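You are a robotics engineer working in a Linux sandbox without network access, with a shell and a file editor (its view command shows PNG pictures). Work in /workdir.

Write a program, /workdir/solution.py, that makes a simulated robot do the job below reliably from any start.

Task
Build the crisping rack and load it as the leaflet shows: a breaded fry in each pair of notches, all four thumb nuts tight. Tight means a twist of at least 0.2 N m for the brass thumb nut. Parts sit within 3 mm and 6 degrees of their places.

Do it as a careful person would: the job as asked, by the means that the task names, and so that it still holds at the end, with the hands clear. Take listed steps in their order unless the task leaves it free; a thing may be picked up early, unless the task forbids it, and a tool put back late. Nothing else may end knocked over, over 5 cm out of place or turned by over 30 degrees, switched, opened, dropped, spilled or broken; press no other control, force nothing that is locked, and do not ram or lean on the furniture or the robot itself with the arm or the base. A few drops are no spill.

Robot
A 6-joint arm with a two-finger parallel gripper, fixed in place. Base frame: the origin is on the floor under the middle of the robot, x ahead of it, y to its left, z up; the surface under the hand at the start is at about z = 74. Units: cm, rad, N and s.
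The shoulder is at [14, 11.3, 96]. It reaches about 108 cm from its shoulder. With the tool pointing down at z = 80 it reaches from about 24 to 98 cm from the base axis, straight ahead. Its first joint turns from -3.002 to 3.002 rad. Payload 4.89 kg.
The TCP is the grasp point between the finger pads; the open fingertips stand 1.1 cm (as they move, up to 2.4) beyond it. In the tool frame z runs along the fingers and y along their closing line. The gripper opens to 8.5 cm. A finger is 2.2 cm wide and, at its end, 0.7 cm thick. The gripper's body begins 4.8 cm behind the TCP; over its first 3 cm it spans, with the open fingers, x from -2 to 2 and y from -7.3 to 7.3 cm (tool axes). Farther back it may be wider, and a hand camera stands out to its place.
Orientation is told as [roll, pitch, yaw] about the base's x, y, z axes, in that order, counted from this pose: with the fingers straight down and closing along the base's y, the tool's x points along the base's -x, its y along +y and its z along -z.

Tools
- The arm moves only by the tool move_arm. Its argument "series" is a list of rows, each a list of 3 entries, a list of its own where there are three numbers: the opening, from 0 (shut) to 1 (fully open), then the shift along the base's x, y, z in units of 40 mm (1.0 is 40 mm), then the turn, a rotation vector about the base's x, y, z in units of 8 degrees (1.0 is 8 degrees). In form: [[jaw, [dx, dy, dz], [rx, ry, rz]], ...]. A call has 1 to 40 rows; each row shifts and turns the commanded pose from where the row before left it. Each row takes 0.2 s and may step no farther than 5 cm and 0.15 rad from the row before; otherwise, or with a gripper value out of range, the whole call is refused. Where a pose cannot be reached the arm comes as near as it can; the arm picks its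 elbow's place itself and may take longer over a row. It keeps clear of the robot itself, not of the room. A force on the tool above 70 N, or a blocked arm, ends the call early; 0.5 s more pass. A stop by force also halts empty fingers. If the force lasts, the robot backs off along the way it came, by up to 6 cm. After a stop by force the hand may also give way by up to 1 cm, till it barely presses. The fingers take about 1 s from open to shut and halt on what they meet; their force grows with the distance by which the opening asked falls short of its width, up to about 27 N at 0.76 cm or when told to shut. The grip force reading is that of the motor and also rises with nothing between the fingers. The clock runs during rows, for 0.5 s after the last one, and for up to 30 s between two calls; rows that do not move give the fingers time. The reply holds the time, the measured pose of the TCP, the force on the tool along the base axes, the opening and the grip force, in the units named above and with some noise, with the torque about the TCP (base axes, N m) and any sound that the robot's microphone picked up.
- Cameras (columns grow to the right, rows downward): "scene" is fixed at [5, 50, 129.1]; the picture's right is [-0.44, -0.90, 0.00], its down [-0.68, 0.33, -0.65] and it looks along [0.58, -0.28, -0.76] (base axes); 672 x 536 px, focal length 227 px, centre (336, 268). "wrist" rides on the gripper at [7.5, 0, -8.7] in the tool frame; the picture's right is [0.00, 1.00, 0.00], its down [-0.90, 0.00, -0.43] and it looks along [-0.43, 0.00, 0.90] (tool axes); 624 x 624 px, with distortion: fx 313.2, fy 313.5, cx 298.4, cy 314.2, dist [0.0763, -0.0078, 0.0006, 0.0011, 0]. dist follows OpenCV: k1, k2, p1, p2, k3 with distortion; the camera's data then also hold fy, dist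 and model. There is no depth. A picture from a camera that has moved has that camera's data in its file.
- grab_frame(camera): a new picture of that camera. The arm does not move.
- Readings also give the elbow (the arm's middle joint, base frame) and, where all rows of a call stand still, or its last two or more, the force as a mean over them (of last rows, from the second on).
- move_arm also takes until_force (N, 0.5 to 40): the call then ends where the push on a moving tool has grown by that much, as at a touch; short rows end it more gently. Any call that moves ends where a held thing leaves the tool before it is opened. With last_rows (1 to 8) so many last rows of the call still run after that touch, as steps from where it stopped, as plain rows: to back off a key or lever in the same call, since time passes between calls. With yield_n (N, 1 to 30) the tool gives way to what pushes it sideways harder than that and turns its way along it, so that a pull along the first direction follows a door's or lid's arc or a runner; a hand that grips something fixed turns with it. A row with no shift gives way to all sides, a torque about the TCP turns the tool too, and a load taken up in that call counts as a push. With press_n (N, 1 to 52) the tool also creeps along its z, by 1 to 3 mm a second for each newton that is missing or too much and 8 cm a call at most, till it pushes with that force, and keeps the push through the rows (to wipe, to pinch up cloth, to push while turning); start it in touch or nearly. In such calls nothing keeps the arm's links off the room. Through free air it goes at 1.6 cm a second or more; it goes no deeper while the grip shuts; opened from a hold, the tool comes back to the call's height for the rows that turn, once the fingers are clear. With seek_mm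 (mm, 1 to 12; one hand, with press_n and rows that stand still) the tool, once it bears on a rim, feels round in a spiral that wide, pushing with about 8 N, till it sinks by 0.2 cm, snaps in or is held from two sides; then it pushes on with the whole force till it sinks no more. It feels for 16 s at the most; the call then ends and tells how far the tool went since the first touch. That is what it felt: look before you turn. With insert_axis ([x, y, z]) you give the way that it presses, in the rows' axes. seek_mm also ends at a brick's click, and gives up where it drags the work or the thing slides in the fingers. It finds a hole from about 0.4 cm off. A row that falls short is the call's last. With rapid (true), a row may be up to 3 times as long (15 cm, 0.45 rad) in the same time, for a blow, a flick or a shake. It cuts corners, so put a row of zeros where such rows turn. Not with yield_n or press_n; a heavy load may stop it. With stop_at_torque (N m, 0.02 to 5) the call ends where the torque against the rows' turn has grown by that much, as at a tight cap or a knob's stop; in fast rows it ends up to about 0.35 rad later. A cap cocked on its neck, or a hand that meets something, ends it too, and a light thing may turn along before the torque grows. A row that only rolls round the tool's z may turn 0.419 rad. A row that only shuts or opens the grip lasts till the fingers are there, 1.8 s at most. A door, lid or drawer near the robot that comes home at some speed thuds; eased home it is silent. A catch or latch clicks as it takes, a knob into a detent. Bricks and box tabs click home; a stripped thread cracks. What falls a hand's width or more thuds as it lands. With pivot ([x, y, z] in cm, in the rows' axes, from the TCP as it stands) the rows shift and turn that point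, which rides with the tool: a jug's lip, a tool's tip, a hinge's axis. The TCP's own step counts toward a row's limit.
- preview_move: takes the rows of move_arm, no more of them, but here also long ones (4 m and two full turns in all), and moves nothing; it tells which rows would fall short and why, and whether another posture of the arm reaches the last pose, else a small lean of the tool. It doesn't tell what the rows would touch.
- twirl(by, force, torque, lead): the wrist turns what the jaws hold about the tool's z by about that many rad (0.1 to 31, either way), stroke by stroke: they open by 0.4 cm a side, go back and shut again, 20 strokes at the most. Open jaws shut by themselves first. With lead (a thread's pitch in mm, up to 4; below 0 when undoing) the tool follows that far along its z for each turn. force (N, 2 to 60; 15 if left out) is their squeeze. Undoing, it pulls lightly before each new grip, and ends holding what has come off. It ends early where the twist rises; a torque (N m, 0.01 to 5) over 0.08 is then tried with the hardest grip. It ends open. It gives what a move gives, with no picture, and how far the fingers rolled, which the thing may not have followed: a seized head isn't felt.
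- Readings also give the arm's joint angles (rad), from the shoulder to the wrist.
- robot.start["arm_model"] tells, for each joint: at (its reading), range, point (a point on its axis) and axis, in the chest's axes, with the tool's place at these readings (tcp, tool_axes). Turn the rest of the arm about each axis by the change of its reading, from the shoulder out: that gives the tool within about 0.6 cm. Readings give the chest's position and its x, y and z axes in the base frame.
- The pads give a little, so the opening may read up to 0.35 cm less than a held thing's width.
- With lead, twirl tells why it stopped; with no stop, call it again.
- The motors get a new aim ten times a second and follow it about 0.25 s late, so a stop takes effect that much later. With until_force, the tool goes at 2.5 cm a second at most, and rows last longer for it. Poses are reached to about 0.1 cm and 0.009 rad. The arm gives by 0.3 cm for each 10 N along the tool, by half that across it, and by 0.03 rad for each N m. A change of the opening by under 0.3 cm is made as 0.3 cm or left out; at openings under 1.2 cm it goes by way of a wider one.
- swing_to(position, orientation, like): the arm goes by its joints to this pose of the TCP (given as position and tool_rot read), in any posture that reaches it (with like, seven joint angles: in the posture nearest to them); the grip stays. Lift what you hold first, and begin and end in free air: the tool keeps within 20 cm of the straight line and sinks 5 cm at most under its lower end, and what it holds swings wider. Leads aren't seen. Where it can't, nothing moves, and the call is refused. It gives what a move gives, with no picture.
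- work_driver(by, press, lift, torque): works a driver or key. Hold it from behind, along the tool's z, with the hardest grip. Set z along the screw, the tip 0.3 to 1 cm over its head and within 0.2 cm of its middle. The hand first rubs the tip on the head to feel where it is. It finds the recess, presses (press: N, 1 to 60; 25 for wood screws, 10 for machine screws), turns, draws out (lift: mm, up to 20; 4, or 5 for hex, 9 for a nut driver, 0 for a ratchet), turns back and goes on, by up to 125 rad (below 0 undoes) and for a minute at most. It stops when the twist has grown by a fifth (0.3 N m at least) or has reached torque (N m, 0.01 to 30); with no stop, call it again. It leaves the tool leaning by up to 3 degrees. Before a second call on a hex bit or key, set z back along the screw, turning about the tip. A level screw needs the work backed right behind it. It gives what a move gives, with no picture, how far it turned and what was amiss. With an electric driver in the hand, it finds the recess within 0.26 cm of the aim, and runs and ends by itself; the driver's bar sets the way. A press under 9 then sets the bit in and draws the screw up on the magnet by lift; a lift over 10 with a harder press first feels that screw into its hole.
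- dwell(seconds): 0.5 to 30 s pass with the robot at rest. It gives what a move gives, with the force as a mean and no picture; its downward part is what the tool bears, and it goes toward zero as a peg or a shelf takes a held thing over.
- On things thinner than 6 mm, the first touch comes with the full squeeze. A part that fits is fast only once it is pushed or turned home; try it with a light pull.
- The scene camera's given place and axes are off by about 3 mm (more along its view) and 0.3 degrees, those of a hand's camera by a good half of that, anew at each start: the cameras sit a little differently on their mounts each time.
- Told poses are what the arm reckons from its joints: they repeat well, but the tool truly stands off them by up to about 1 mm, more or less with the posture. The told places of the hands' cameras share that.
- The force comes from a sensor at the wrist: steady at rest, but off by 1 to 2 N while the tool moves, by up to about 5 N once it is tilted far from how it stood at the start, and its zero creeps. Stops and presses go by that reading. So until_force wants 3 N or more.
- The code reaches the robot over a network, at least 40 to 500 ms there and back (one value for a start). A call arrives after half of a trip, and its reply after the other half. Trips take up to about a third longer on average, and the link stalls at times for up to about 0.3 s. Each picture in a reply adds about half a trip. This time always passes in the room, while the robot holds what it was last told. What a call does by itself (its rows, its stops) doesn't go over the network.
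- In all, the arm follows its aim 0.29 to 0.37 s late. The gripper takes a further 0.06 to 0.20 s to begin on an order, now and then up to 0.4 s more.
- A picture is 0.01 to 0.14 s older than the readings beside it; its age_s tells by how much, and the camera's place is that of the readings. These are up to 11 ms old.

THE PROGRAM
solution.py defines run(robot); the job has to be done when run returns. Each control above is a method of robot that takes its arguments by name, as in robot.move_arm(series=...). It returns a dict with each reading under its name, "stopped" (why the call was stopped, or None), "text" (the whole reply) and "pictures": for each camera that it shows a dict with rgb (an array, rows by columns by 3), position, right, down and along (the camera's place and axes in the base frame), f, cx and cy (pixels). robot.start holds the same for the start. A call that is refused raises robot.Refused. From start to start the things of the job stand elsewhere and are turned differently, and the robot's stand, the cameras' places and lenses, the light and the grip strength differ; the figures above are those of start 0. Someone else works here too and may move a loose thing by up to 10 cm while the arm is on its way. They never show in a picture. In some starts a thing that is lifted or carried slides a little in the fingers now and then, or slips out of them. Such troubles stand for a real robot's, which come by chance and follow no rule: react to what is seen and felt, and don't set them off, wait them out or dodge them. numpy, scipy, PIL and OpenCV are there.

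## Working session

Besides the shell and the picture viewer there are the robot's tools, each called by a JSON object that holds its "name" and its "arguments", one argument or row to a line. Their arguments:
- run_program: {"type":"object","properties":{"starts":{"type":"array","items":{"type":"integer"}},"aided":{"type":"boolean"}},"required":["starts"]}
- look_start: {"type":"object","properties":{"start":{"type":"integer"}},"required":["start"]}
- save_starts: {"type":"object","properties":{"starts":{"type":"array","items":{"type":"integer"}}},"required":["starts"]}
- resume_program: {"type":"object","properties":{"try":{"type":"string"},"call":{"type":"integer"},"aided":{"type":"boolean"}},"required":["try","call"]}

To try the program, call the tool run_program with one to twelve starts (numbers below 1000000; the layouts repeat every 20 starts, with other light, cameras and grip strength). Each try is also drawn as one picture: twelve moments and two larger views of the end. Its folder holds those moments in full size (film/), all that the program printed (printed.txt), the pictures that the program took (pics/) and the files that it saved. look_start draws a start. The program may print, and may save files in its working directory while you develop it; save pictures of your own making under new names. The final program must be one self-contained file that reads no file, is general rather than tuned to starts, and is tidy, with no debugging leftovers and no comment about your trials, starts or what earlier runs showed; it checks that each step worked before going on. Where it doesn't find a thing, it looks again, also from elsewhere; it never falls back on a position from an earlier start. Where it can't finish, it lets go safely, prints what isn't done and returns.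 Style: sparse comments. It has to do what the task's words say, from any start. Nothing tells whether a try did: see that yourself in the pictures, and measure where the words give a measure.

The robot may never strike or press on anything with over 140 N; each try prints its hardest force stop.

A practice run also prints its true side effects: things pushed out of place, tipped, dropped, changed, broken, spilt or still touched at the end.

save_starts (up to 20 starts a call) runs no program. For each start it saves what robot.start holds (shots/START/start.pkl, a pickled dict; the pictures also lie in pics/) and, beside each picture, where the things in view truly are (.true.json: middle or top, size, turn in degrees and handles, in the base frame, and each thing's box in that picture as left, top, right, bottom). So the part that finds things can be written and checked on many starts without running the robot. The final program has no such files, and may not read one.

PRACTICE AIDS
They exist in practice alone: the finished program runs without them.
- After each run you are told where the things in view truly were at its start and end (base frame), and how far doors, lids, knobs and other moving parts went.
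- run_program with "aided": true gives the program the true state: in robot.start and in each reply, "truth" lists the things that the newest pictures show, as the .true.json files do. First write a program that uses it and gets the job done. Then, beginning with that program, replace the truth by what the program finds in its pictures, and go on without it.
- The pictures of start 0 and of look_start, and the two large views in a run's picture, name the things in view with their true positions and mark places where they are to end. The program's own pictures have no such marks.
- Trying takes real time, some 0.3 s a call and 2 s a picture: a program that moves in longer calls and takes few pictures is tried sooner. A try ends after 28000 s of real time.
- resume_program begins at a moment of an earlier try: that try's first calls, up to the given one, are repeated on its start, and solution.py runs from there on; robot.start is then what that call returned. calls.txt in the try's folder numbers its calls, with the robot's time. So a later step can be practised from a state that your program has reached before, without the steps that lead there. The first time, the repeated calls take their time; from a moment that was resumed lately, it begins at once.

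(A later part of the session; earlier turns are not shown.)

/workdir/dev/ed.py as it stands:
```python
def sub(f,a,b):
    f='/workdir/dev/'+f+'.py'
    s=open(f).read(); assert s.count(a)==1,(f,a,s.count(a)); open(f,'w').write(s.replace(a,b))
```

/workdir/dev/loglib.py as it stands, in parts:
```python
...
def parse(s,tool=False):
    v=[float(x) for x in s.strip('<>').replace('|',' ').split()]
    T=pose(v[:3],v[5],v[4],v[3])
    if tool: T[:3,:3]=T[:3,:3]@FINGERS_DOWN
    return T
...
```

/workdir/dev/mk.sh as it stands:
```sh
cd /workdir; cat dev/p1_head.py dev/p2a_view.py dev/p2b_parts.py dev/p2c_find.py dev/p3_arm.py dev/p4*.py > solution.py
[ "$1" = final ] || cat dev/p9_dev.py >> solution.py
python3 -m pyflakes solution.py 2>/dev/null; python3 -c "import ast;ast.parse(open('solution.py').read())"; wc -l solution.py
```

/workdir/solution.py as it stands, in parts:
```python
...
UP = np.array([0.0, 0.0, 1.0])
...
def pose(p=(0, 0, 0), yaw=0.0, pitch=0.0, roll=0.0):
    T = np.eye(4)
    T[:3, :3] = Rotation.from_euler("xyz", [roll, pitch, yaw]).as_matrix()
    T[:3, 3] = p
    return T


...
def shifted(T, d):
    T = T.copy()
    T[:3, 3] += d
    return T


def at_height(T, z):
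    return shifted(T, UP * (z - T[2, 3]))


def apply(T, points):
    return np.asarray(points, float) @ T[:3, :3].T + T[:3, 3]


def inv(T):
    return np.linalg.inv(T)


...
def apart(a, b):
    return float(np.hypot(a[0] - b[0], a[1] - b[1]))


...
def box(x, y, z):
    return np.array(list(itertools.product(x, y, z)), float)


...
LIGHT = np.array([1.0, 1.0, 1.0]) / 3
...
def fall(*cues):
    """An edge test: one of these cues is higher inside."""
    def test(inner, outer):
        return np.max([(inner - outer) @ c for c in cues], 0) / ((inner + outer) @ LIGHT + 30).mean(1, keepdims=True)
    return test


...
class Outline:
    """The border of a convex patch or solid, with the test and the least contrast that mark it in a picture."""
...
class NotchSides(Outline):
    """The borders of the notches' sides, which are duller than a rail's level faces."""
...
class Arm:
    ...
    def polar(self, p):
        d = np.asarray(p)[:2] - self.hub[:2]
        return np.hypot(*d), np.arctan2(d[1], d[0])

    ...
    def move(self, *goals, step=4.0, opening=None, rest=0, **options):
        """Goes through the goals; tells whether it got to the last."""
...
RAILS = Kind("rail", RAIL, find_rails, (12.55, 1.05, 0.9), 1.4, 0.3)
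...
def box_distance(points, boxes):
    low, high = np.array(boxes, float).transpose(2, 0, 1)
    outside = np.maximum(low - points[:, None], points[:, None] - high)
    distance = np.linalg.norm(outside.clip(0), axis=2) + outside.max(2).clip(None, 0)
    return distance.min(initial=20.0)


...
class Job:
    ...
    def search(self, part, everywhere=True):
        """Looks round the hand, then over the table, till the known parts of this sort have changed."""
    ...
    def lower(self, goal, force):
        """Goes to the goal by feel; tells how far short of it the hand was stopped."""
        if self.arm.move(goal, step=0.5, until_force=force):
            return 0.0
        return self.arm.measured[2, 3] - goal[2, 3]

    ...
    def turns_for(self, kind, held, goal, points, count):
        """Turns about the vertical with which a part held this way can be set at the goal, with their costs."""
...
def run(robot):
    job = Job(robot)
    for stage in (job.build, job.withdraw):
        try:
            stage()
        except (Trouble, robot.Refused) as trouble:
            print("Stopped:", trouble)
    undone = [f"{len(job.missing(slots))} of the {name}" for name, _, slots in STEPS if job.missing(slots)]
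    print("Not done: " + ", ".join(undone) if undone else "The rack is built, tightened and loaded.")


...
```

```bash
cd /workdir; mkdir -p dev/bak4; cp dev/p[1-4]*.py dev/bak4/; cat dev/p2a_view.py dev/p2b_parts.py
```

```text
def box(x, y, z):
    return np.array(list(itertools.product(x, y, z)), float)


def ring(radius, z, centre=(0, 0), n=24):
    a = np.arange(n) * 2 * np.pi / n
    return np.stack([centre[0] + radius * np.cos(a), centre[1] + radius * np.sin(a), np.full(n, z)], 1)


def hand_boxes(gap):
    """Fingers, linkage and palm as (x, y, z) ranges in the tool frame."""
    g, tip = gap / 2, tip_reach(gap)
    half = [((-1.1, 1.1), (g, g + 0.75), (tip - 1.0, tip)),
            ((-1.1, 1.1), (g, g + 1.4), (tip - 4.2, tip - 0.6)),
            ((-1.4, 1.4), (g, g + 3.1), (tip - 6.0, tip - 4.2)),
            ((-2.0, 2.0), (min(g, 2.5), 7.3), (-7.8, tip - 6.0)),
            ((-2.0, 2.0), (0.0, 3.0), (-7.8, -4.8))]
    return half + [(x, (-y[1], -y[0]), z) for x, y, z in half]


LIGHT = np.array([1.0, 1.0, 1.0]) / 3
BLUE = np.array([-1.0, 0.0, 1.0])
RED = np.array([1.0, -1.0, 0.0])
YELLOW = np.array([0.0, 1.0, -1.0])


def camera_pose(picture):
    T = pose(picture["position"])
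    axes = np.array([picture["right"], picture["down"], picture["along"]], float).T
    T[:3, :3] = Rotation.from_matrix(axes).as_matrix()
    return T


class View:
    """A white-balanced picture with its camera. Pixels that the hand covers are not free."""

    def __init__(self, picture, tool=None, gap=FULL_GAP, mount=np.eye(4)):
        self.told = camera_pose(picture)
        self.tool = tool
        self.focal = np.array([picture["f"], picture.get("fy", picture["f"])], float)
        self.centre = np.array([picture["cx"], picture["cy"]], float)
        self.dist = np.array(picture.get("dist", np.zeros(5)), float)
        self.remount(mount)
        rgb = np.asarray(picture["rgb"], np.float32)
        self.size = np.array(rgb.shape[1::-1])
        self.free = np.ones(rgb.shape[:2], np.uint8)
        if tool is not None:
            self.free = self.past([apply(tool, box(*ranges)) for ranges in hand_boxes(gap)]).free
        pixels = rgb[::4, ::4].reshape(-1, 3)
        level = pixels.mean(1)
        grey = pixels[(np.ptp(pixels, axis=1) < 0.3 * level) & (level > 55) & (level < 235)]
        if len(grey) > 500:
            rgb = rgb / np.median(grey / grey.mean(1, keepdims=True), axis=0)
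        self.rgb = cv2.GaussianBlur(rgb, (0, 0), 0.7)

    def past(self, solids):
        """This view, less the pixels that these convex solids cover."""
        view, free = copy.copy(self), np.ones_like(self.free)
        for corners in solids:
            cv2.fillConvexPoly(free, cv2.convexHull(self.project(corners).clip(-2000, 2000).astype(np.int32)), 0)
        view.free = self.free & cv2.erode(free, np.ones((3, 3), np.uint8))
        return view

    def remount(self, mount):
        self.pose = self.told @ mount
        self.eye = self.pose[:3, 3]

    def project(self, points):
        q = (np.asarray(points, float) - self.eye) @ self.pose[:3, :3]
        depth = np.maximum(q[..., 2], 1e-3)
        x, y = (q[..., 0] / depth).clip(-2.5, 2.5), (q[..., 1] / depth).clip(-2.5, 2.5)
        k1, k2, p1, p2, k3 = self.dist
        r = x * x + y * y
        near = np.minimum(r, 3.0)
        gain = 1 + near * (k1 + near * (k2 + near * k3))
        bent = np.stack([x * gain + 2 * p1 * x * y + p2 * (r + 2 * x * x),
                         y * gain + 2 * p2 * x * y + p1 * (r + 2 * y * y)], -1)
        return bent * self.focal + self.centre

    def scale(self, point):
        """Pixels to the centimetre there."""
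        return self.focal[0] / np.linalg.norm(np.asarray(point) - self.eye, axis=-1)

    def rays(self, pixels):
        flat = (np.asarray(pixels, float).reshape(-1, 1, 2) - self.centre) / self.focal
        straight = cv2.undistortPoints(flat, np.eye(3), self.dist).reshape(-1, 2)
        return unit(np.c_[straight, np.ones(len(straight))] @ self.pose[:3, :3].T)

    def hit(self, pixels, z):
        d = self.rays(pixels)
        return self.eye + d * ((z - self.eye[2]) / np.minimum(d[:, 2], -1e-3))[:, None]

    def sample(self, pixels, image=None):
        flat = pixels.reshape(len(pixels), -1, 2).astype(np.float32)
        image = self.rgb if image is None else image
        got = cv2.remap(image, flat[..., 0], flat[..., 1], cv2.INTER_LINEAR, borderMode=cv2.BORDER_REPLICATE)
        return got.reshape(pixels.shape[:-1] + image.shape[2:])

    def shows(self, pixels):
        inside = ((pixels >= 2) & (pixels <= self.size - 3)).all(-1)
        return inside & (self.sample(pixels, self.free) > 0)

    def plan(self, centre, z, width, cell):
        """The plane at height z as seen from straight above, and where it is in view."""
        steps = np.arange(-width / 2, width / 2, cell)
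        points = np.stack(np.broadcast_arrays(centre[0] + steps[None], centre[1] + steps[:, None], z), -1)
        pixels = self.project(points)
        return points, self.sample(pixels), self.shows(pixels)


def tint(rgb, cue):
    return rgb @ cue / (2 * rgb @ LIGHT + 30)


def fall(*cues):
    """An edge test: one of these cues is higher inside."""
    def test(inner, outer):
        return np.max([(inner - outer) @ c for c in cues], 0) / ((inner + outer) @ LIGHT + 30).mean(1, keepdims=True)
    return test


def fade(cue):
    """An edge test that shade doesn't fool: the tint is stronger inside."""
    return lambda inner, outer: tint(inner, cue) - tint(outer, cue)


class Outline:
    """The border of a convex patch or solid, with the test and the least contrast that mark it in a picture."""

    def __init__(self, corners, test, contrast, samples, keep=None, rough=0.05):
        self.corners, self.test, self.contrast = corners, test, contrast
        self.samples, self.keep, self.rough = samples, keep, rough

    def trace(self, eye, T):
        """Points on the border as it is seen from there, with its direction at each, in the thing's frame."""
        rays = apply(T, self.corners) - eye
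        flat = rays[:, :2] / np.maximum(-rays[:, 2:], 0.5)
        order = cv2.convexHull((1000 * flat).astype(np.float32), returnPoints=False)[:, 0]
        order = np.r_[order, order[0]]
        run = np.r_[0, np.cumsum(np.linalg.norm(np.diff(flat[order], axis=0), axis=1))]
        at = np.interp((np.arange(self.samples) + 0.5) / self.samples * run[-1], run, np.arange(len(run)))
        k = np.minimum(at.astype(int), len(order) - 2)
        sides = np.diff(self.corners[order], axis=0)[k]
        points = self.corners[order[k]] + sides * (at - k)[:, None]
        wanted = self.keep(points, apply(inv(T), eye)) if self.keep else slice(None)
        return points[wanted], unit(sides)[wanted]


class Line(Outline):
    """A chain of edges of a metal part that are always in sight from above."""

    def __init__(self, corners, spacing):
        super().__init__(np.array(corners, float), fall(LIGHT, -LIGHT), 0.015, 0)
        pieces = [(a + s * (b - a), unit(b - a)) for a, b in zip(self.corners, self.corners[1:])
                  for n in [np.ceil(np.linalg.norm(b - a) / spacing)] for s in (np.arange(n) + 0.5) / n]
        self.pieces = np.array(pieces).transpose(1, 0, 2)

    def trace(self, eye, T):
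        return self.pieces


class Edges:
    """Where a view has the outlines of a thing, searched across them from its supposed pose."""

    def __init__(self, view, outlines, T, reach):
        self.view = view
        steps = np.arange(-np.ceil(reach) - 2, np.ceil(reach) + 3)
        found = []
        for outline in outlines:
            points, along = outline.trace(view.eye, T)
            if not len(points):
                continue
            at = view.project(apply(T, points))
            tangent = unit(view.project(apply(T, points + 0.02 * along)) - at)
            normal = np.stack([-tangent[:, 1], tangent[:, 0]], 1)
            lines = at[:, None] + steps[None, :, None] * normal[:, None]
            colours = view.sample(lines)
            slope = outline.test(colours[:, :-2], colours[:, 2:]) / outline.contrast
            inner = slope[:, 1:-1]
            peak = (inner >= slope[:, :-2]) & (inner >= slope[:, 2:])
            merit = peak * np.tanh(inner.clip(0) / 3) / (1 + (steps[2:-2] / (0.7 * reach)) ** 2)
            k, row = merit.argmax(1), np.arange(len(at))
            a, b, c = slope[row, k], slope[row, k + 1], slope[row, k + 2]
            offset = steps[k + 2] + (0.5 * (a - c) / np.minimum(a - 2 * b + c, -1e-6)).clip(-0.5, 0.5)
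            clear = view.shows(lines)
            seen = clear[:, len(steps) // 2] & clear[row, k + 1] & clear[row, k + 3]
            weight = (merit[row, k] > 0) * (b - 0.4).clip(0, 1)
            rough = np.full(len(at), max(0.9, outline.rough * view.scale(T[:3, 3])))
            found.append(np.c_[points, normal, (at * normal).sum(1) + offset, weight, rough][seen])
        found = np.concatenate(found) if found else np.zeros((0, 8))
        self.points, self.normals = found[:, :3], found[:, 3:5]
        self.lines, self.weights, self.rough = found[:, 5:].T

    def misses(self, T):
        return (self.view.project(apply(T, self.points)) * self.normals).sum(1) - self.lines

    def support(self, T):
        return float(self.weights @ (np.abs(self.misses(T)) < self.rough)), len(self.weights)


def settle(misses, edges, x, spread, slack):
    """Robust least squares from x, with a prior of that spread about zero."""
    weights, rough = np.concatenate([(e.weights, e.rough) for e in edges], axis=1)
    loose = np.flatnonzero(spread)
    x, prior = x.copy(), 1 / spread[loose] ** 2
    r = misses(x)
    J = np.stack([misses(x + 1e-4 * np.eye(len(x))[k]) - r for k in loose], 1) / 1e-4
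    step = np.zeros(len(loose))
    for tolerance in (slack, slack, slack / 2, slack / 2, slack / 3):
        w = weights / (1 + ((r + J @ step) / np.maximum(tolerance, rough)) ** 2) ** 2
        step = -np.linalg.solve((J.T * w) @ J + np.diag(prior), (J.T * w) @ r + prior * x[loose])
    x[loose] += step
    return x


def fit(views, outlines, guess, spread, reach):
    """The pose that lays the outlines on the pictures' edges, the share of them found there and the share in view."""
    x, spread = np.zeros(6), np.asarray(spread, float)
    for share in (1.0, 0.6, 0.3, 0.0):
        T = guess @ nudge(x)
        pixels = [max(2.0, max(share * reach, outlines[0].rough) * view.scale(T[:3, 3])) for view in views]
        edges = [Edges(view, outlines, T, n) for view, n in zip(views, pixels)]
        x = settle(lambda v: np.concatenate([e.misses(guess @ nudge(v)) for e in edges]), edges, x, spread, max(pixels))
    T = guess @ nudge(x)
    found, seen = np.sum([e.support(T) for e in edges], axis=0)
    return T, found / max(seen, 1), seen / len(views) / sum(len(o.trace(views[0].eye, T)[0]) for o in outlines)


POSTS = list(itertools.product((-11.5, 11.5), (-3.6, 3.6)))
POST_TOP = 11.3
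PAN_FLOOR = 0.5
NOTCHES = (-6.6, -2.2, 2.2, 6.6)


def pan_outlines():
    """The pan's sides and its ends. The foot of its wall counts only where it stands well out from under the rim."""
    def sharp(axis, half):
        def keep(P, eye):
            stands_out = (abs(eye[axis]) - half) / eye[2] > 0.17 + eye[2] / 125
            return ((np.abs(P[:, 0]) < 13.9) == axis) & ((P[:, 2] > 1.3) | stands_out)
        return keep

    profile = [(1.43, 0.0)] + [(1.45 + 0.25 * np.cos(e), 1.6 + 0.25 * np.sin(e)) for e in np.linspace(-1.2, 1.2, 9)]
    wall = [[su * (12.81 + r * np.cos(t)), sv * (6.81 + r * np.sin(t)), z] for r, z in profile
            for su, sv in itertools.product((-1, 1), repeat=2) for t in np.linspace(0, np.pi / 2, 7)]
    return [Outline(np.array(wall), fall(BLUE), 0.04, 240, keep) for keep in (sharp(1, 8.3), sharp(0, 14.3))]


def rail_outlines():
    def lead_in(c):
        def open_above(P, eye):
            exit_at = P[:, 0] + 0.4 * (eye[0] - P[:, 0]) / (eye[2] - P[:, 2])
            return (np.abs(P[:, 1]) < 0.65) & (np.abs(exit_at - c) < 1.3)
        return Outline(box((c - 1.05, c + 1.05), (-0.7, 0.7), [0.5]), fall(LIGHT, -LIGHT), 0.015, 20, open_above)

    ends = [-10.55] + [c + d for c in NOTCHES for d in (-1.42, 1.42)] + [10.55]
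    outlines = [lead_in(c) for c in NOTCHES]
    for span in zip(ends[::2], ends[1::2]):
        outlines.append(Outline(box(span, (-0.7, 0.7), [0.9]), fall(LIGHT, -LIGHT), 0.015, 20,
                                lambda P, eye: np.abs(P[:, 0]) < 10.3))
    for u in (-11.5, 11.5):
        outlines.append(Outline(ring(1.05, 0.9, (u, 0)), fall(LIGHT, -LIGHT), 0.015, 20,
                                lambda P, eye: np.abs(P[:, 0]) > 10.8))
        outlines.append(Outline(ring(0.36, 0.76, (u, 0)), fall(-LIGHT), 0.05, 16))
    return outlines


def fallen_rail_outlines():
    """A rail on its side, with its teeth towards y."""
    notch = [(-1.42, 0.9), (-1.05, 0.5), (-1.05, -0.1), (1.05, -0.1), (1.05, 0.5), (1.42, 0.9)]
    teeth = [(-10.6, 0.9)] + [(c + x, y) for c in NOTCHES for x, y in notch] + [(10.6, 0.9)]
    ends = [Line([(u + 1.05 * np.sin(a), y, 1.05 * np.cos(a)) for a in (-0.9, -0.3, 0.3, 0.9)], 0.3)
            for u in (-11.5, 11.5) for y in (-0.9, 0.9)]
    return [Line([(x, y, 0.7) for x, y in teeth], 0.25), Line(box((-10.6, 10.6), [-0.9], [0.7]), 0.6)] + ends


class NotchSides(Outline):
    """The borders of the notches' sides, which are duller than a rail's level faces."""

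    def __init__(self):
        super().__init__(None, fall(-LIGHT), 0.02, 6)

    def trace(self, eye, T):
        u, _, z = apply(inv(T), eye)
        borders = []
        for c, side in itertools.product(NOTCHES, (-1, 1)):
            behind = side * (u - c) - 1.05
            if behind < 0.65 * z:
                low = -0.1 if behind < 0 else 0.5
                borders += [(c + 1.42 * side, 0.9, side), (c + 1.05 * side, low, -side)]
        across = np.linspace(-0.5, 0.5, self.samples)
        return (np.array([(x, y, h) for x, h, _ in borders for y in across]),
                np.array([(0.0, way, 0.0) for _, _, way in borders for _ in across]))


def barrel(radius, height):
    return np.r_[ring(radius, -height / 2), ring(radius, height / 2)]


def tipped_nut_outlines(tilt):
    """The borders of a nut's disc and hub, with its top tipped towards x."""
    tipped = pose(pitch=tilt)

    def border(own, other, samples):
        def beside_other(P, eye):
            x, y, z = apply(inv(tipped), P + np.linspace(-3, 3, 61)[:, None, None] * unit(eye - P)).T
            return ~((np.hypot(x, y) < other[0]) & (other[1] < z) & (z < other[2])).any(1)
        corners = apply(tipped, np.r_[ring(own[0], own[1]), ring(own[0], own[2])])
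        return Outline(corners, lambda *sides: np.maximum(fade(YELLOW)(*sides), fall(LIGHT)(*sides)), 0.04, samples,
                       beside_other, 0.12)

    disc, hub = (1.32, -0.17, 0.73), (0.71, -0.73, -0.17)
    hole = [Outline(apply(tipped, ring(0.31, 0.78)), fall(-LIGHT), 0.04, 24)] * (tilt < 1)
    return [border(disc, hub, 48), border(hub, disc, 48)] + hole


def fry_outlines(test):
    section = np.array([(0.83, 0.61), (0.55, 0.89), (-0.55, 0.89), (-0.83, 0.61)])
    corners = np.concatenate([np.c_[np.full(8, side * x), size * np.r_[section, -section]]
                              for side in (-1, 1) for x, size in ((5.06, 1.0), (5.47, 0.69))])
    return [Outline(corners, test, 0.02, 60, lambda P, eye: np.abs(P[:, 0]) < 4.7, 0.13),
            Outline(corners, test, 0.02, 300, lambda P, eye: np.abs(P[:, 0]) > 4.9, 0.13)]


PAN = pan_outlines()
RAIL = rail_outlines()
FALLEN_RAIL = fallen_rail_outlines()
UPTURNED_RAIL = [Line(box((-10.6, 10.6), [y], [0.9]), 0.7) for y in (-0.7, 0.7)] + RAIL[-4:]
HELD_RAIL = [NotchSides(), Outline(box((-10.5, 10.5), (-0.7, 0.7), [0.9]), fall(LIGHT, -LIGHT), 0.015, 80,
                                   lambda P, eye: (np.abs(np.abs(np.abs(P[:, 0]) - 4.4) - 2.2) > 1.5) & (P[:, 0] * eye[0] > 0))]
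SPACER = [Outline(barrel(0.93, 4.0), fade(RED), 0.03, 40, rough=0.08),
          Outline(ring(0.95, 2.0), fall(RED, LIGHT), 0.025, 36),
          Outline(ring(0.38, 1.88), fall(-LIGHT), 0.04, 16, rough=0.08)]
FALLEN_SPACER = [Outline(barrel(0.93, 4.0)[:, ::-1], fade(RED), 0.03, 60, rough=0.1)]
NUT = [Outline(ring(1.38, 0.78), fall(YELLOW, LIGHT), 0.025, 48, rough=0.07),
       Outline(ring(0.31, 0.78), fall(-LIGHT), 0.04, 24)]
UPTURNED_NUT = [Outline(ring(1.38, 0.22), fall(YELLOW, LIGHT), 0.025, 48, rough=0.07),
                Outline(ring(0.43, 0.78), fall(-LIGHT), 0.04, 24)]
FRY = fry_outlines(fade(YELLOW))
FRY_OVER_PAN = fry_outlines(fall(YELLOW))
FLAT = np.array([0.6, 0.6, 0, 0, 0, 0.1])
SLOPING = np.array([0.6, 0.6, 0.6, 0, 0.06, 0.05])


def calibrate(views, pan):
    """The hand camera's error on its mount, and the pan's pose, from views of the pan's rim."""
    mount_error, arm_error = [0.15, 0.15, 0.25] + [0.003] * 3, [0.03] * 3 + [0.0006] * 3
    spread = np.array(mount_error + [0.5, 0.5, 0, 0, 0, 0.03] + arm_error * len(views))
    x = np.zeros(len(spread))

    def misses(y):
        for view, own in zip(views, y[12:].reshape(-1, 6)):
            view.remount(nudge(y[:6] + own))
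        return np.concatenate([e.misses(pan @ nudge(y[6:12])) for e in edges])

    for reach in (7, 4, 2, 2):
        edges = [Edges(view, PAN, pan @ nudge(x[6:12]), reach) for view in views]
        x = settle(misses, edges, x, spread, reach)
    weights = np.concatenate([e.weights for e in edges])
    return nudge(x[:6]), pan @ nudge(x[6:12]), weights @ (np.abs(misses(x)) < 0.9) / max(len(weights), 1)
```

```bash
cd /workdir; cat dev/p2c_find.py; sh dev/mk.sh final; awk 'length>125{print FILENAME": "FNR": "length}' solution.py; python3 - <<'EOF'
import ast,re
src=open('/workdir/solution.py').read()
t=ast.parse(src)
names=set()
for n in ast.walk(t):
    if isinstance(n,(ast.FunctionDef,ast.ClassDef)): names.add(n.name)
for n in t.body:
    if isinstance(n,ast.Assign):
        for x in ast.walk(n.targets[0]):
            if isinstance(x,ast.Name): names.add(x.id)
    if isinstance(n,(ast.Import,ast.ImportFrom)):
        for a in n.names: names.add(a.asname or a.name)
for n in sorted(names):
    if len(re.findall(r'\b'+n+r'\b',src))<2: print('unused',n)
for a in sorted(set(re.findall(r'self\.(\w+)',src))):
    if len(re.findall(r'\.'+a+r'\b',src))<2 and not re.search(r'def '+a+r'\b',src): print('attr once',a)
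EOF
```

```text
def blobs(mask, points, least, most):
    """The places that each connected patch of a plan covers, for areas in this range (cm2)."""
    cell = apart(points[0, 0], points[0, 1])
    count, labels, stats, _ = cv2.connectedComponentsWithStats(mask.astype(np.uint8))
    for k in range(1, count):
        x, y, w, h, area = stats[k]
        if least <= area * cell ** 2 <= most:
            yield points[y:y + h, x:x + w][labels[y:y + h, x:x + w] == k]


def oblong(points):
    """Middle, direction of the long side, length and width."""
    middle, (a, b), angle = cv2.minAreaRect(points[:, :2].astype(np.float32))
    return np.array(middle), np.radians(angle + 90 * (b > a)), max(a, b), min(a, b)


def ground(view, z, cell):
    """A plan of what lies below the hand camera; for the scene camera, of all that the arm reaches."""
    if view.tool is None:
        return view.plan((20, 0), z, 190, cell)
    return view.plan(view.hit([view.centre - (0, 30)], z)[0], z, min(3.0 * (view.eye[2] - z), 110.0), cell)


def find_pan(view):
    """Looks for a blue oblong of the pan's size with no blue just round it."""
    cell = 0.5
    points, rgb, shown = ground(view, TABLE + 1.6, cell)
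    blue = (shown * np.where(tint(rgb, BLUE) > 0.08, 1, -1)).astype(np.float32)
    grid = np.stack(np.meshgrid(*[np.arange(-37, 38) * cell] * 2, [0.0]), -1)[:, :, 0]
    guesses = []
    for yaw in np.arange(0, np.pi, 0.08):
        outside = (np.abs(apply(pose(yaw=-yaw), grid)[..., :2]) - (14.5, 8.5)).max(-1)
        band = np.where(np.abs(outside) < 1.2, -np.sign(outside), 0)
        score = cv2.filter2D(blue, -1, (band - band.mean()).astype(np.float32), borderType=cv2.BORDER_CONSTANT)
        best = np.unravel_index(score.argmax(), score.shape)
        guesses.append((score[best], at_height(pose(points[best], yaw), TABLE)))
    guesses.sort(key=lambda g: -g[0])
    fits = [fit([view], PAN, T, [1, 1, 0, 0, 0, 0.1], 1.2) for _, T in guesses[:6]]
    T, support, seen = max(fits, key=lambda f: f[1] * f[2])
    return T if support > 0.55 and support * seen > 0.42 else None


def holes(view, z):
    """Dark spots with a lighter ring round them."""
    points, rgb, shown = ground(view, z, 0.1)
    light = cv2.GaussianBlur((rgb @ LIGHT).astype(np.float32), (0, 0), 1.0) + 10
    hoop = np.zeros((15, 15), np.uint8)
    cv2.circle(hoop, (7, 7), 7, 1)
    depth = cv2.erode(light, hoop) / light * cv2.erode(shown.astype(np.uint8), hoop)
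    peaks = (depth > 1.2) & (depth == cv2.dilate(depth, np.ones((11, 11))))
    return points[peaks][np.argsort(-depth[peaks])[:40]]


def colour_at(view, T, points, cue):
    rgb = view.sample(view.project(apply(T, points)))
    return float(np.median(tint(rgb, cue))), float(np.median(rgb @ LIGHT))


def find_rails(view, kind):
    for a, b in itertools.combinations(holes(view, kind.level + 0.8), 2):
        if abs(apart(a, b) - 23) < 0.7:
            d = b - a
            guess = at_height(pose((a + b) / 2, np.arctan2(d[1], d[0])), kind.level)
            T, support, seen = fit([view], kind.outlines, guess, FLAT, 0.25)
            if support > 0.72 and seen > 0.6:
                yield T, support


def edge_field(view, z, cell):
    """A plan of the edges as complex numbers, their angles doubled so that it doesn't matter which side is lighter."""
    points, rgb, shown = ground(view, z, cell / 3)
    light = np.log(rgb @ LIGHT + 15).astype(np.float32)
    slope = cv2.Sobel(light, -1, 1, 0) + 1j * cv2.Sobel(light, -1, 0, 1)
    field = slope ** 2 / (np.abs(slope) ** 2 + 0.06) * cv2.erode(shown.astype(np.uint8), np.ones((5, 5)))
    return points[1::3, 1::3], ndimage.uniform_filter(field, 3)[1::3, 1::3]


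def find_stray_rails(view, kind):
    """Matches the rail's edges at all turns and at several heights, as it may lie on other things."""
    cell, yaws = 0.3, np.arange(0, 2 * np.pi, 0.05)
    at, along = (np.concatenate(x) @ [1, 1j, 0] for x in zip(*(o.trace(1000 * UP, np.eye(4)) for o in kind.outlines)))
    peaks = []
    for z in kind.level + np.array([0, 1.3, 2.8, 4.5]):
        points, field = edge_field(view, z + 0.8, cell)
        n = fft.next_fast_len(len(field) + 20)
        spectrum, scores = fft.fft2(field.astype(np.complex64), (n, n)), []
        for turn in np.exp(1j * yaws):
            pattern, cells = np.zeros((n, n), np.complex64), np.round(at * turn / cell)
            np.add.at(pattern, (cells.imag.astype(int), cells.real.astype(int)), -(along * turn) ** 2 / len(at))
            scores.append(fft.ifft2(spectrum * fft.fft2(pattern).conj()).real[:len(field), :len(field)])
        best, which = np.max(scores, 0), np.argmax(scores, 0)
        peaks += [(best[i, j], at_height(pose(points[i, j], yaws[which[i, j]]), z))
                  for i, j in np.argwhere((best > 0.2) & (best == ndimage.maximum_filter(best, 9)))]
    for _, guess in sorted(peaks, key=lambda peak: -peak[0])[:20]:
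        T, support, seen = fit([view], kind.outlines, guess, SLOPING, 0.6)
        if support > 0.78 and seen > 0.7 and T[2, 3] - 11.5 * abs(T[2, 0]) > kind.level - 0.8:
            yield T, support


def find_nuts(view, kind):
    for p in holes(view, kind.level + 0.78):
        T, support, seen = fit([view], kind.outlines, at_height(pose(p), kind.level), FLAT * [1, 1, 0, 0, 0, 0], 0.25)
        yellow, light = colour_at(view, T, ring(1.15, 0.5), YELLOW)
        if support > 0.8 and seen > 0.7 and (yellow > 0.08 or light > 200):
            yield T, support


def find_tipped_nuts(view, kind):
    points, rgb, shown = ground(view, kind.level, 0.15)
    brass = cv2.morphologyEx((shown & (tint(rgb, YELLOW) > 0.15)).astype(np.uint8), cv2.MORPH_CLOSE, np.ones((7, 7)))
    for patch in blobs(brass, points, 2.0, 11):
        middle = np.r_[oblong(patch)[0], kind.level]
        T, support, seen = max((fit([view], kind.outlines, pose(middle, yaw), FLAT * [1, 1, 0, 0, 0, 3], 0.5)
                                for yaw in np.arange(12) * np.pi / 6), key=lambda f: f[1])
        if support > 0.55 and seen > 0.7:
            yield T, support


def red_patches(view, z):
    points, rgb, shown = ground(view, z, 0.15)
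    return blobs(shown & (tint(rgb, RED) > 0.12) & (tint(rgb, RED) > 1.3 * tint(rgb, YELLOW)), points, 1.0, 18)


def find_spacers(view, kind):
    for patch in red_patches(view, kind.level):
        guess = pose([*oblong(patch)[0], kind.level])
        T, support, seen = fit([view], kind.outlines, guess, FLAT * [1, 1, 0, 0, 0, 0], 0.5)
        if support > 0.68 and seen > 0.7:
            yield T, support


def find_fallen_spacers(view, kind):
    for patch in red_patches(view, kind.level):
        middle, yaw, _, _ = oblong(patch)
        T, support, seen = max((fit([view], kind.outlines, pose([*middle, kind.level], yaw + turn), FLAT, 0.5)
                                for turn in (-0.4, 0, 0.4)), key=lambda f: f[1])
        if support > 0.7 and seen > 0.8:
            yield T, support


def find_fries(view, kind):
    points, rgb, shown = ground(view, kind.level, 0.15)
    mask = cv2.morphologyEx((shown & (tint(rgb, YELLOW) > 0.06)).astype(np.uint8), cv2.MORPH_OPEN, np.ones((5, 5)))
    for patch in blobs(mask, points, 10, 55):
        middle, yaw, length, breadth = oblong(patch)
        if 9 < length < 14.5 and breadth < 4.5:
            T, support, seen = fit([view], kind.outlines, pose([*middle, kind.level], yaw), FLAT, 0.5)
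            if support > 0.62 and seen > 0.8:
                yield T, support


def triangulate(views):
    """Places of the features that two of these views share."""
    sift, seen = cv2.SIFT_create(1500, contrastThreshold=0.025), []
    for view in views:
        spots, marks = sift.detectAndCompute((view.rgb @ LIGHT).clip(0, 255).astype(np.uint8), view.free)
        if len(spots) > 2:
            seen.append((view.eye, view.rays([s.pt for s in spots]), marks))
    places = [np.zeros((0, 3))]
    for (a, rays_a, marks_a), (b, rays_b, marks_b) in itertools.combinations(seen, 2):
        matches = cv2.BFMatcher().knnMatch(marks_a, marks_b, 2)
        pairs = [(m.queryIdx, m.trainIdx) for m, other in matches if m.distance < 0.8 * other.distance]
        i, j = np.array(pairs, int).reshape(-1, 2).T
        u, w = rays_a[i], rays_b[j]
        n = np.cross(u, w)
        sine = np.linalg.norm(n, axis=1) + 1e-6
        s = (np.cross(b - a, w) * n).sum(1) / sine ** 2
        places.append((a + u * s[:, None])[(sine > 0.14) & (s > 8) & (np.abs(n @ (b - a)) < 0.003 * s * sine)])
    return np.concatenate(places)


class Leaflet:
    """The board that leans on the table, as a wedge. Its frame has x along its foot and y behind it."""
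    WIDTH, HEIGHT = 42.0, 30.5

    def __init__(self, points, views):
        middle = points.mean(0)
        normal = np.linalg.svd(points - middle, full_matrices=False)[2][2]
        normal *= np.sign(normal[2])
        self.front = unit(normal * [1, 1, 0])
        self.lean = np.arcsin(normal[2])
        foot = middle + (self.front * np.tan(self.lean) - UP) * (middle[2] - TABLE)
        self.frame = pose(foot, np.arctan2(self.front[0], -self.front[1]))
        top, depth = self.HEIGHT * np.cos(self.lean), self.HEIGHT * np.sin(self.lean)
        self.ends = self.find_ends(apply(inv(self.frame), points)[:, 0], np.array([0, depth, top]), views)
        face = [(x, s * depth, s * top) for x in np.linspace(*self.ends, 40) for s in np.linspace(0, 1, 24)]
        sides = [(x, y, s * top) for x in self.ends for s in np.linspace(0, 1, 18) for y in np.arange(s * depth, depth + 8, 1.5)]
        self.points = apply(self.frame, face + sides)

    def find_ends(self, along, side, views):
        """Where the white face gives way to what is behind it; failing that, as far out as it could."""
        least, most = np.sort(np.percentile(along, [97, 3]) - (self.WIDTH, 0))
        starts = np.arange(least - 2, most + 2, 0.2)
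        edge = np.linspace(0.03, 0.97, 30)[:, None] * side + starts[:, None, None] * [1, 0, 0]
        score = np.zeros(len(starts))
        for view, (x, out) in itertools.product(views, ((0, -0.35), (self.WIDTH, 0.35))):
            a, b = (view.project(apply(self.frame, edge + (x + d, 0, 0))) for d in (-out, out))
            inner, outer = view.sample(a) @ LIGHT, view.sample(b) @ LIGHT
            score += (((inner - outer) / (inner + outer + 30)).clip(-0.1, 0.2) * view.shows(a) * view.shows(b)).sum(1)
        if score.max() > 4:
            least = most = starts[score.argmax()]
        return least - 0.2, most + self.WIDTH + 0.2

    def hides(self, eye, p):
        a, b = apply(inv(self.frame @ pose(roll=-self.lean)), [eye, p])
        return a[1] < 0 < b[1] and self.ends[0] < np.interp(0, (a[1], b[1]), (a[0], b[0])) < self.ends[1]


def find_leaflet(views):
    points = triangulate(views)
    points = points[points[:, 2] > TABLE + 2]
    if len(points) < 40:
        return None
    trios = points[np.random.default_rng(0).integers(len(points), size=(400, 3))]
    normals = unit(np.cross(trios[:, 1] - trios[:, 0], trios[:, 2] - trios[:, 0]))
    on = np.abs(((points - trios[:, :1]) * normals[:, None]).sum(-1)) < 0.3
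    on &= (np.abs(np.abs(normals[:, 2:]) - 0.5) < 0.25)
    best = on[on.sum(1).argmax()]
    return Leaflet(points[best], views) if best.sum() >= 30 else None
1549 solution.py
solution.py: 416: 128
solution.py: 635: 129
solution.py: 830: 126
solution.py: 1045: 135
solution.py: 1114: 132
solution.py: 1211: 134
solution.py: 1247: 126
solution.py: 1266: 130
```

```bash
cd /workdir; awk 'length>122{print FNR": "$0}' solution.py
```

```text
416:                                    lambda P, eye: (np.abs(np.abs(np.abs(P[:, 0]) - 4.4) - 2.2) > 1.5) & (P[:, 0] * eye[0] > 0))]
635:         sides = [(x, y, s * top) for x in self.ends for s in np.linspace(0, 1, 18) for y in np.arange(s * depth, depth + 8, 1.5)]
830:             self.skin = box(np.linspace(-half[0], half[0], int(3 * half[0])), (-width / 2, 0, width / 2), (-half[2], half[2]))
851: STRAY_RAILS = Kind("stray rail", RAIL, find_stray_rails, (12.55, 1.05, 0.9), 1.4, 0.5, becomes=RAILS, roll=0.0, doubt=0.05)
1045:             if kind.becomes and (all(apart(p, q) > 25 for q in self.handled[part]) or any(apart(p, q) < 2.5 for q in self.lookalikes)):
1114:                 offsets = [pose((x, y, 0), yaw) for x in np.arange(-3, 3.1, 0.75) for y in (-1.2, 0, 1.2) for yaw in (-0.2, 0, 0.2)]
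1211:                     turns[hold] = [(0, 0)] if kind.becomes or slot is None else self.turns_for(kind, held, self.pan @ slot, points, 4)
1247:                 between = box_distance(apply(inv(wanted.T) @ thing.T, thing.kind.skin), [np.outer(wanted.kind.half, (-1, 1))])
1266:             starts = [(kind, T @ pose(yaw=yaw, roll=roll)) for kind, T in starts for yaw in (0, np.pi) for roll in (0, -0.7, 0.7)]
1346:                     cost = 0.3 * abs(self.arm.polar(p)[0] - 56) + 0.05 * apart(p, self.arm.aim[:3, 3]) - 1.5 * min(room, 8)
1400:         return self.arm.move(at_height(seat, self.arm.aim[2, 3] - 0.5)) and self.lower(shifted(seat, 0.08 * UP), 3.5) < 0.4
```

```bash
cd /workdir; cat > /tmp/e.py <<'EOF'
exec(open('/workdir/dev/ed.py').read())
sub('p2b_parts','''HELD_RAIL = [NotchSides(), Outline(box((-10.5, 10.5), (-0.7, 0.7), [0.9]), fall(LIGHT, -LIGHT), 0.015, 80,
                                   lambda P, eye:''','''HELD_RAIL = [NotchSides(),
             Outline(box((-10.5, 10.5), (-0.7, 0.7), [0.9]), fall(LIGHT, -LIGHT), 0.015, 80,
                     lambda P, eye:''')
sub('p2c_find','''for s in np.linspace(0, 1, 18) for y in np.arange(s * depth''','''for s in np.linspace(0, 1, 18)
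                 for y in np.arange(s * depth''')
sub('p4_job','''            self.skin = box(np.linspace(-half[0], half[0], int(3 * half[0])), (-width / 2, 0, width / 2), (-half[2], half[2]))
''','''            along = np.linspace(-half[0], half[0], int(3 * half[0]))
            self.skin = box(along, (-width / 2, 0, width / 2), (-half[2], half[2]))
''')
sub('p4_job','''(12.55, 1.05, 0.9), 1.4, 0.5, becomes=RAILS''','''(12.55, 1.05, 0.9), 1.4, 0.5,
                   becomes=RAILS''')
sub('p4_job','''self.handled[part]) or any(''','''self.handled[part])
                                 or any(''')
sub('p4_job','''yaw) for x in np.arange(-3, 3.1, 0.75) for y''','''yaw)
                           for x in np.arange(-3, 3.1, 0.75) for y''')
sub('p4_job','''                    turns[hold] = [(0, 0)] if kind.becomes or slot is None else self.turns_for(kind, held, self.pan @ slot, points, 4)
''','''                    anywhere = kind.becomes or slot is None
                    turns[hold] = [(0, 0)] if anywhere else self.turns_for(kind, held, self.pan @ slot, points, 4)
''')
sub('p4_job','''                between = box_distance(apply(inv(wanted.T) @ thing.T, thing.kind.skin), [np.outer(wanted.kind.half, (-1, 1))])
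                if between < 2.0 and''','''                skin = apply(inv(wanted.T) @ thing.T, thing.kind.skin)
                if box_distance(skin, [np.outer(wanted.kind.half, (-1, 1))]) < 2.0 and''')
sub('p4_job','''roll=roll)) for kind, T in starts''','''roll=roll))
                      for kind, T in starts''')
sub('p4_job','''                    cost = 0.3 * abs(self.arm.polar(p)[0] - 56) + 0.05 * apart(p, self.arm.aim[:3, 3]) - 1.5 * min(room, 8)
                    places.append((cost, pose(p, yaw)))
''','''                    cost = 0.3 * abs(self.arm.polar(p)[0] - 56) + 0.05 * apart(p, self.arm.aim[:3, 3])
                    places.append((cost - 1.5 * min(room, 8), pose(p, yaw)))
''')
sub('p4_job','''        return self.arm.move(at_height(seat, self.arm.aim[2, 3] - 0.5)) and self.lower(shifted(seat, 0.08 * UP), 3.5) < 0.4
''','''        above = at_height(seat, self.arm.aim[2, 3] - 0.5)
        return self.arm.move(above) and self.lower(shifted(seat, 0.08 * UP), 3.5) < 0.4
''')
sub('p4_job','''        except (Trouble, robot.Refused) as trouble:
''','''        except Exception as trouble:
''')
EOF
python3 /tmp/e.py; sh dev/mk.sh final; awk 'length>122{print FNR": "$0}' solution.py; tail -14 solution.py; grep -n "open(\|print(\|truth" solution.py; md5sum solution.py
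```

```text
1558 solution.py
        radius, azimuth = self.arm.polar(self.arm.aim[:3, 3])
        spot = at_height(pose(self.arm.hub + np.clip(radius, 45, 60) * heading(azimuth)), TABLE + 32)[:3, 3]
        self.travel(tool_pose(spot, azimuth), FULL_GAP)


def run(robot):
    job = Job(robot)
    for stage in (job.build, job.withdraw):
        try:
            stage()
        except Exception as trouble:
            print("Stopped:", trouble)
    undone = [f"{len(job.missing(slots))} of the {name}" for name, _, slots in STEPS if job.missing(slots)]
    print("Not done: " + ", ".join(undone) if undone else "The rack is built, tightened and loaded.")
1556:            print("Stopped:", trouble)
1558:    print("Not done: " + ", ".join(undone) if undone else "The rack is built, tightened and loaded.")
3bb765f53aafac2daa5e4de18d7f97e2  solution.py
```

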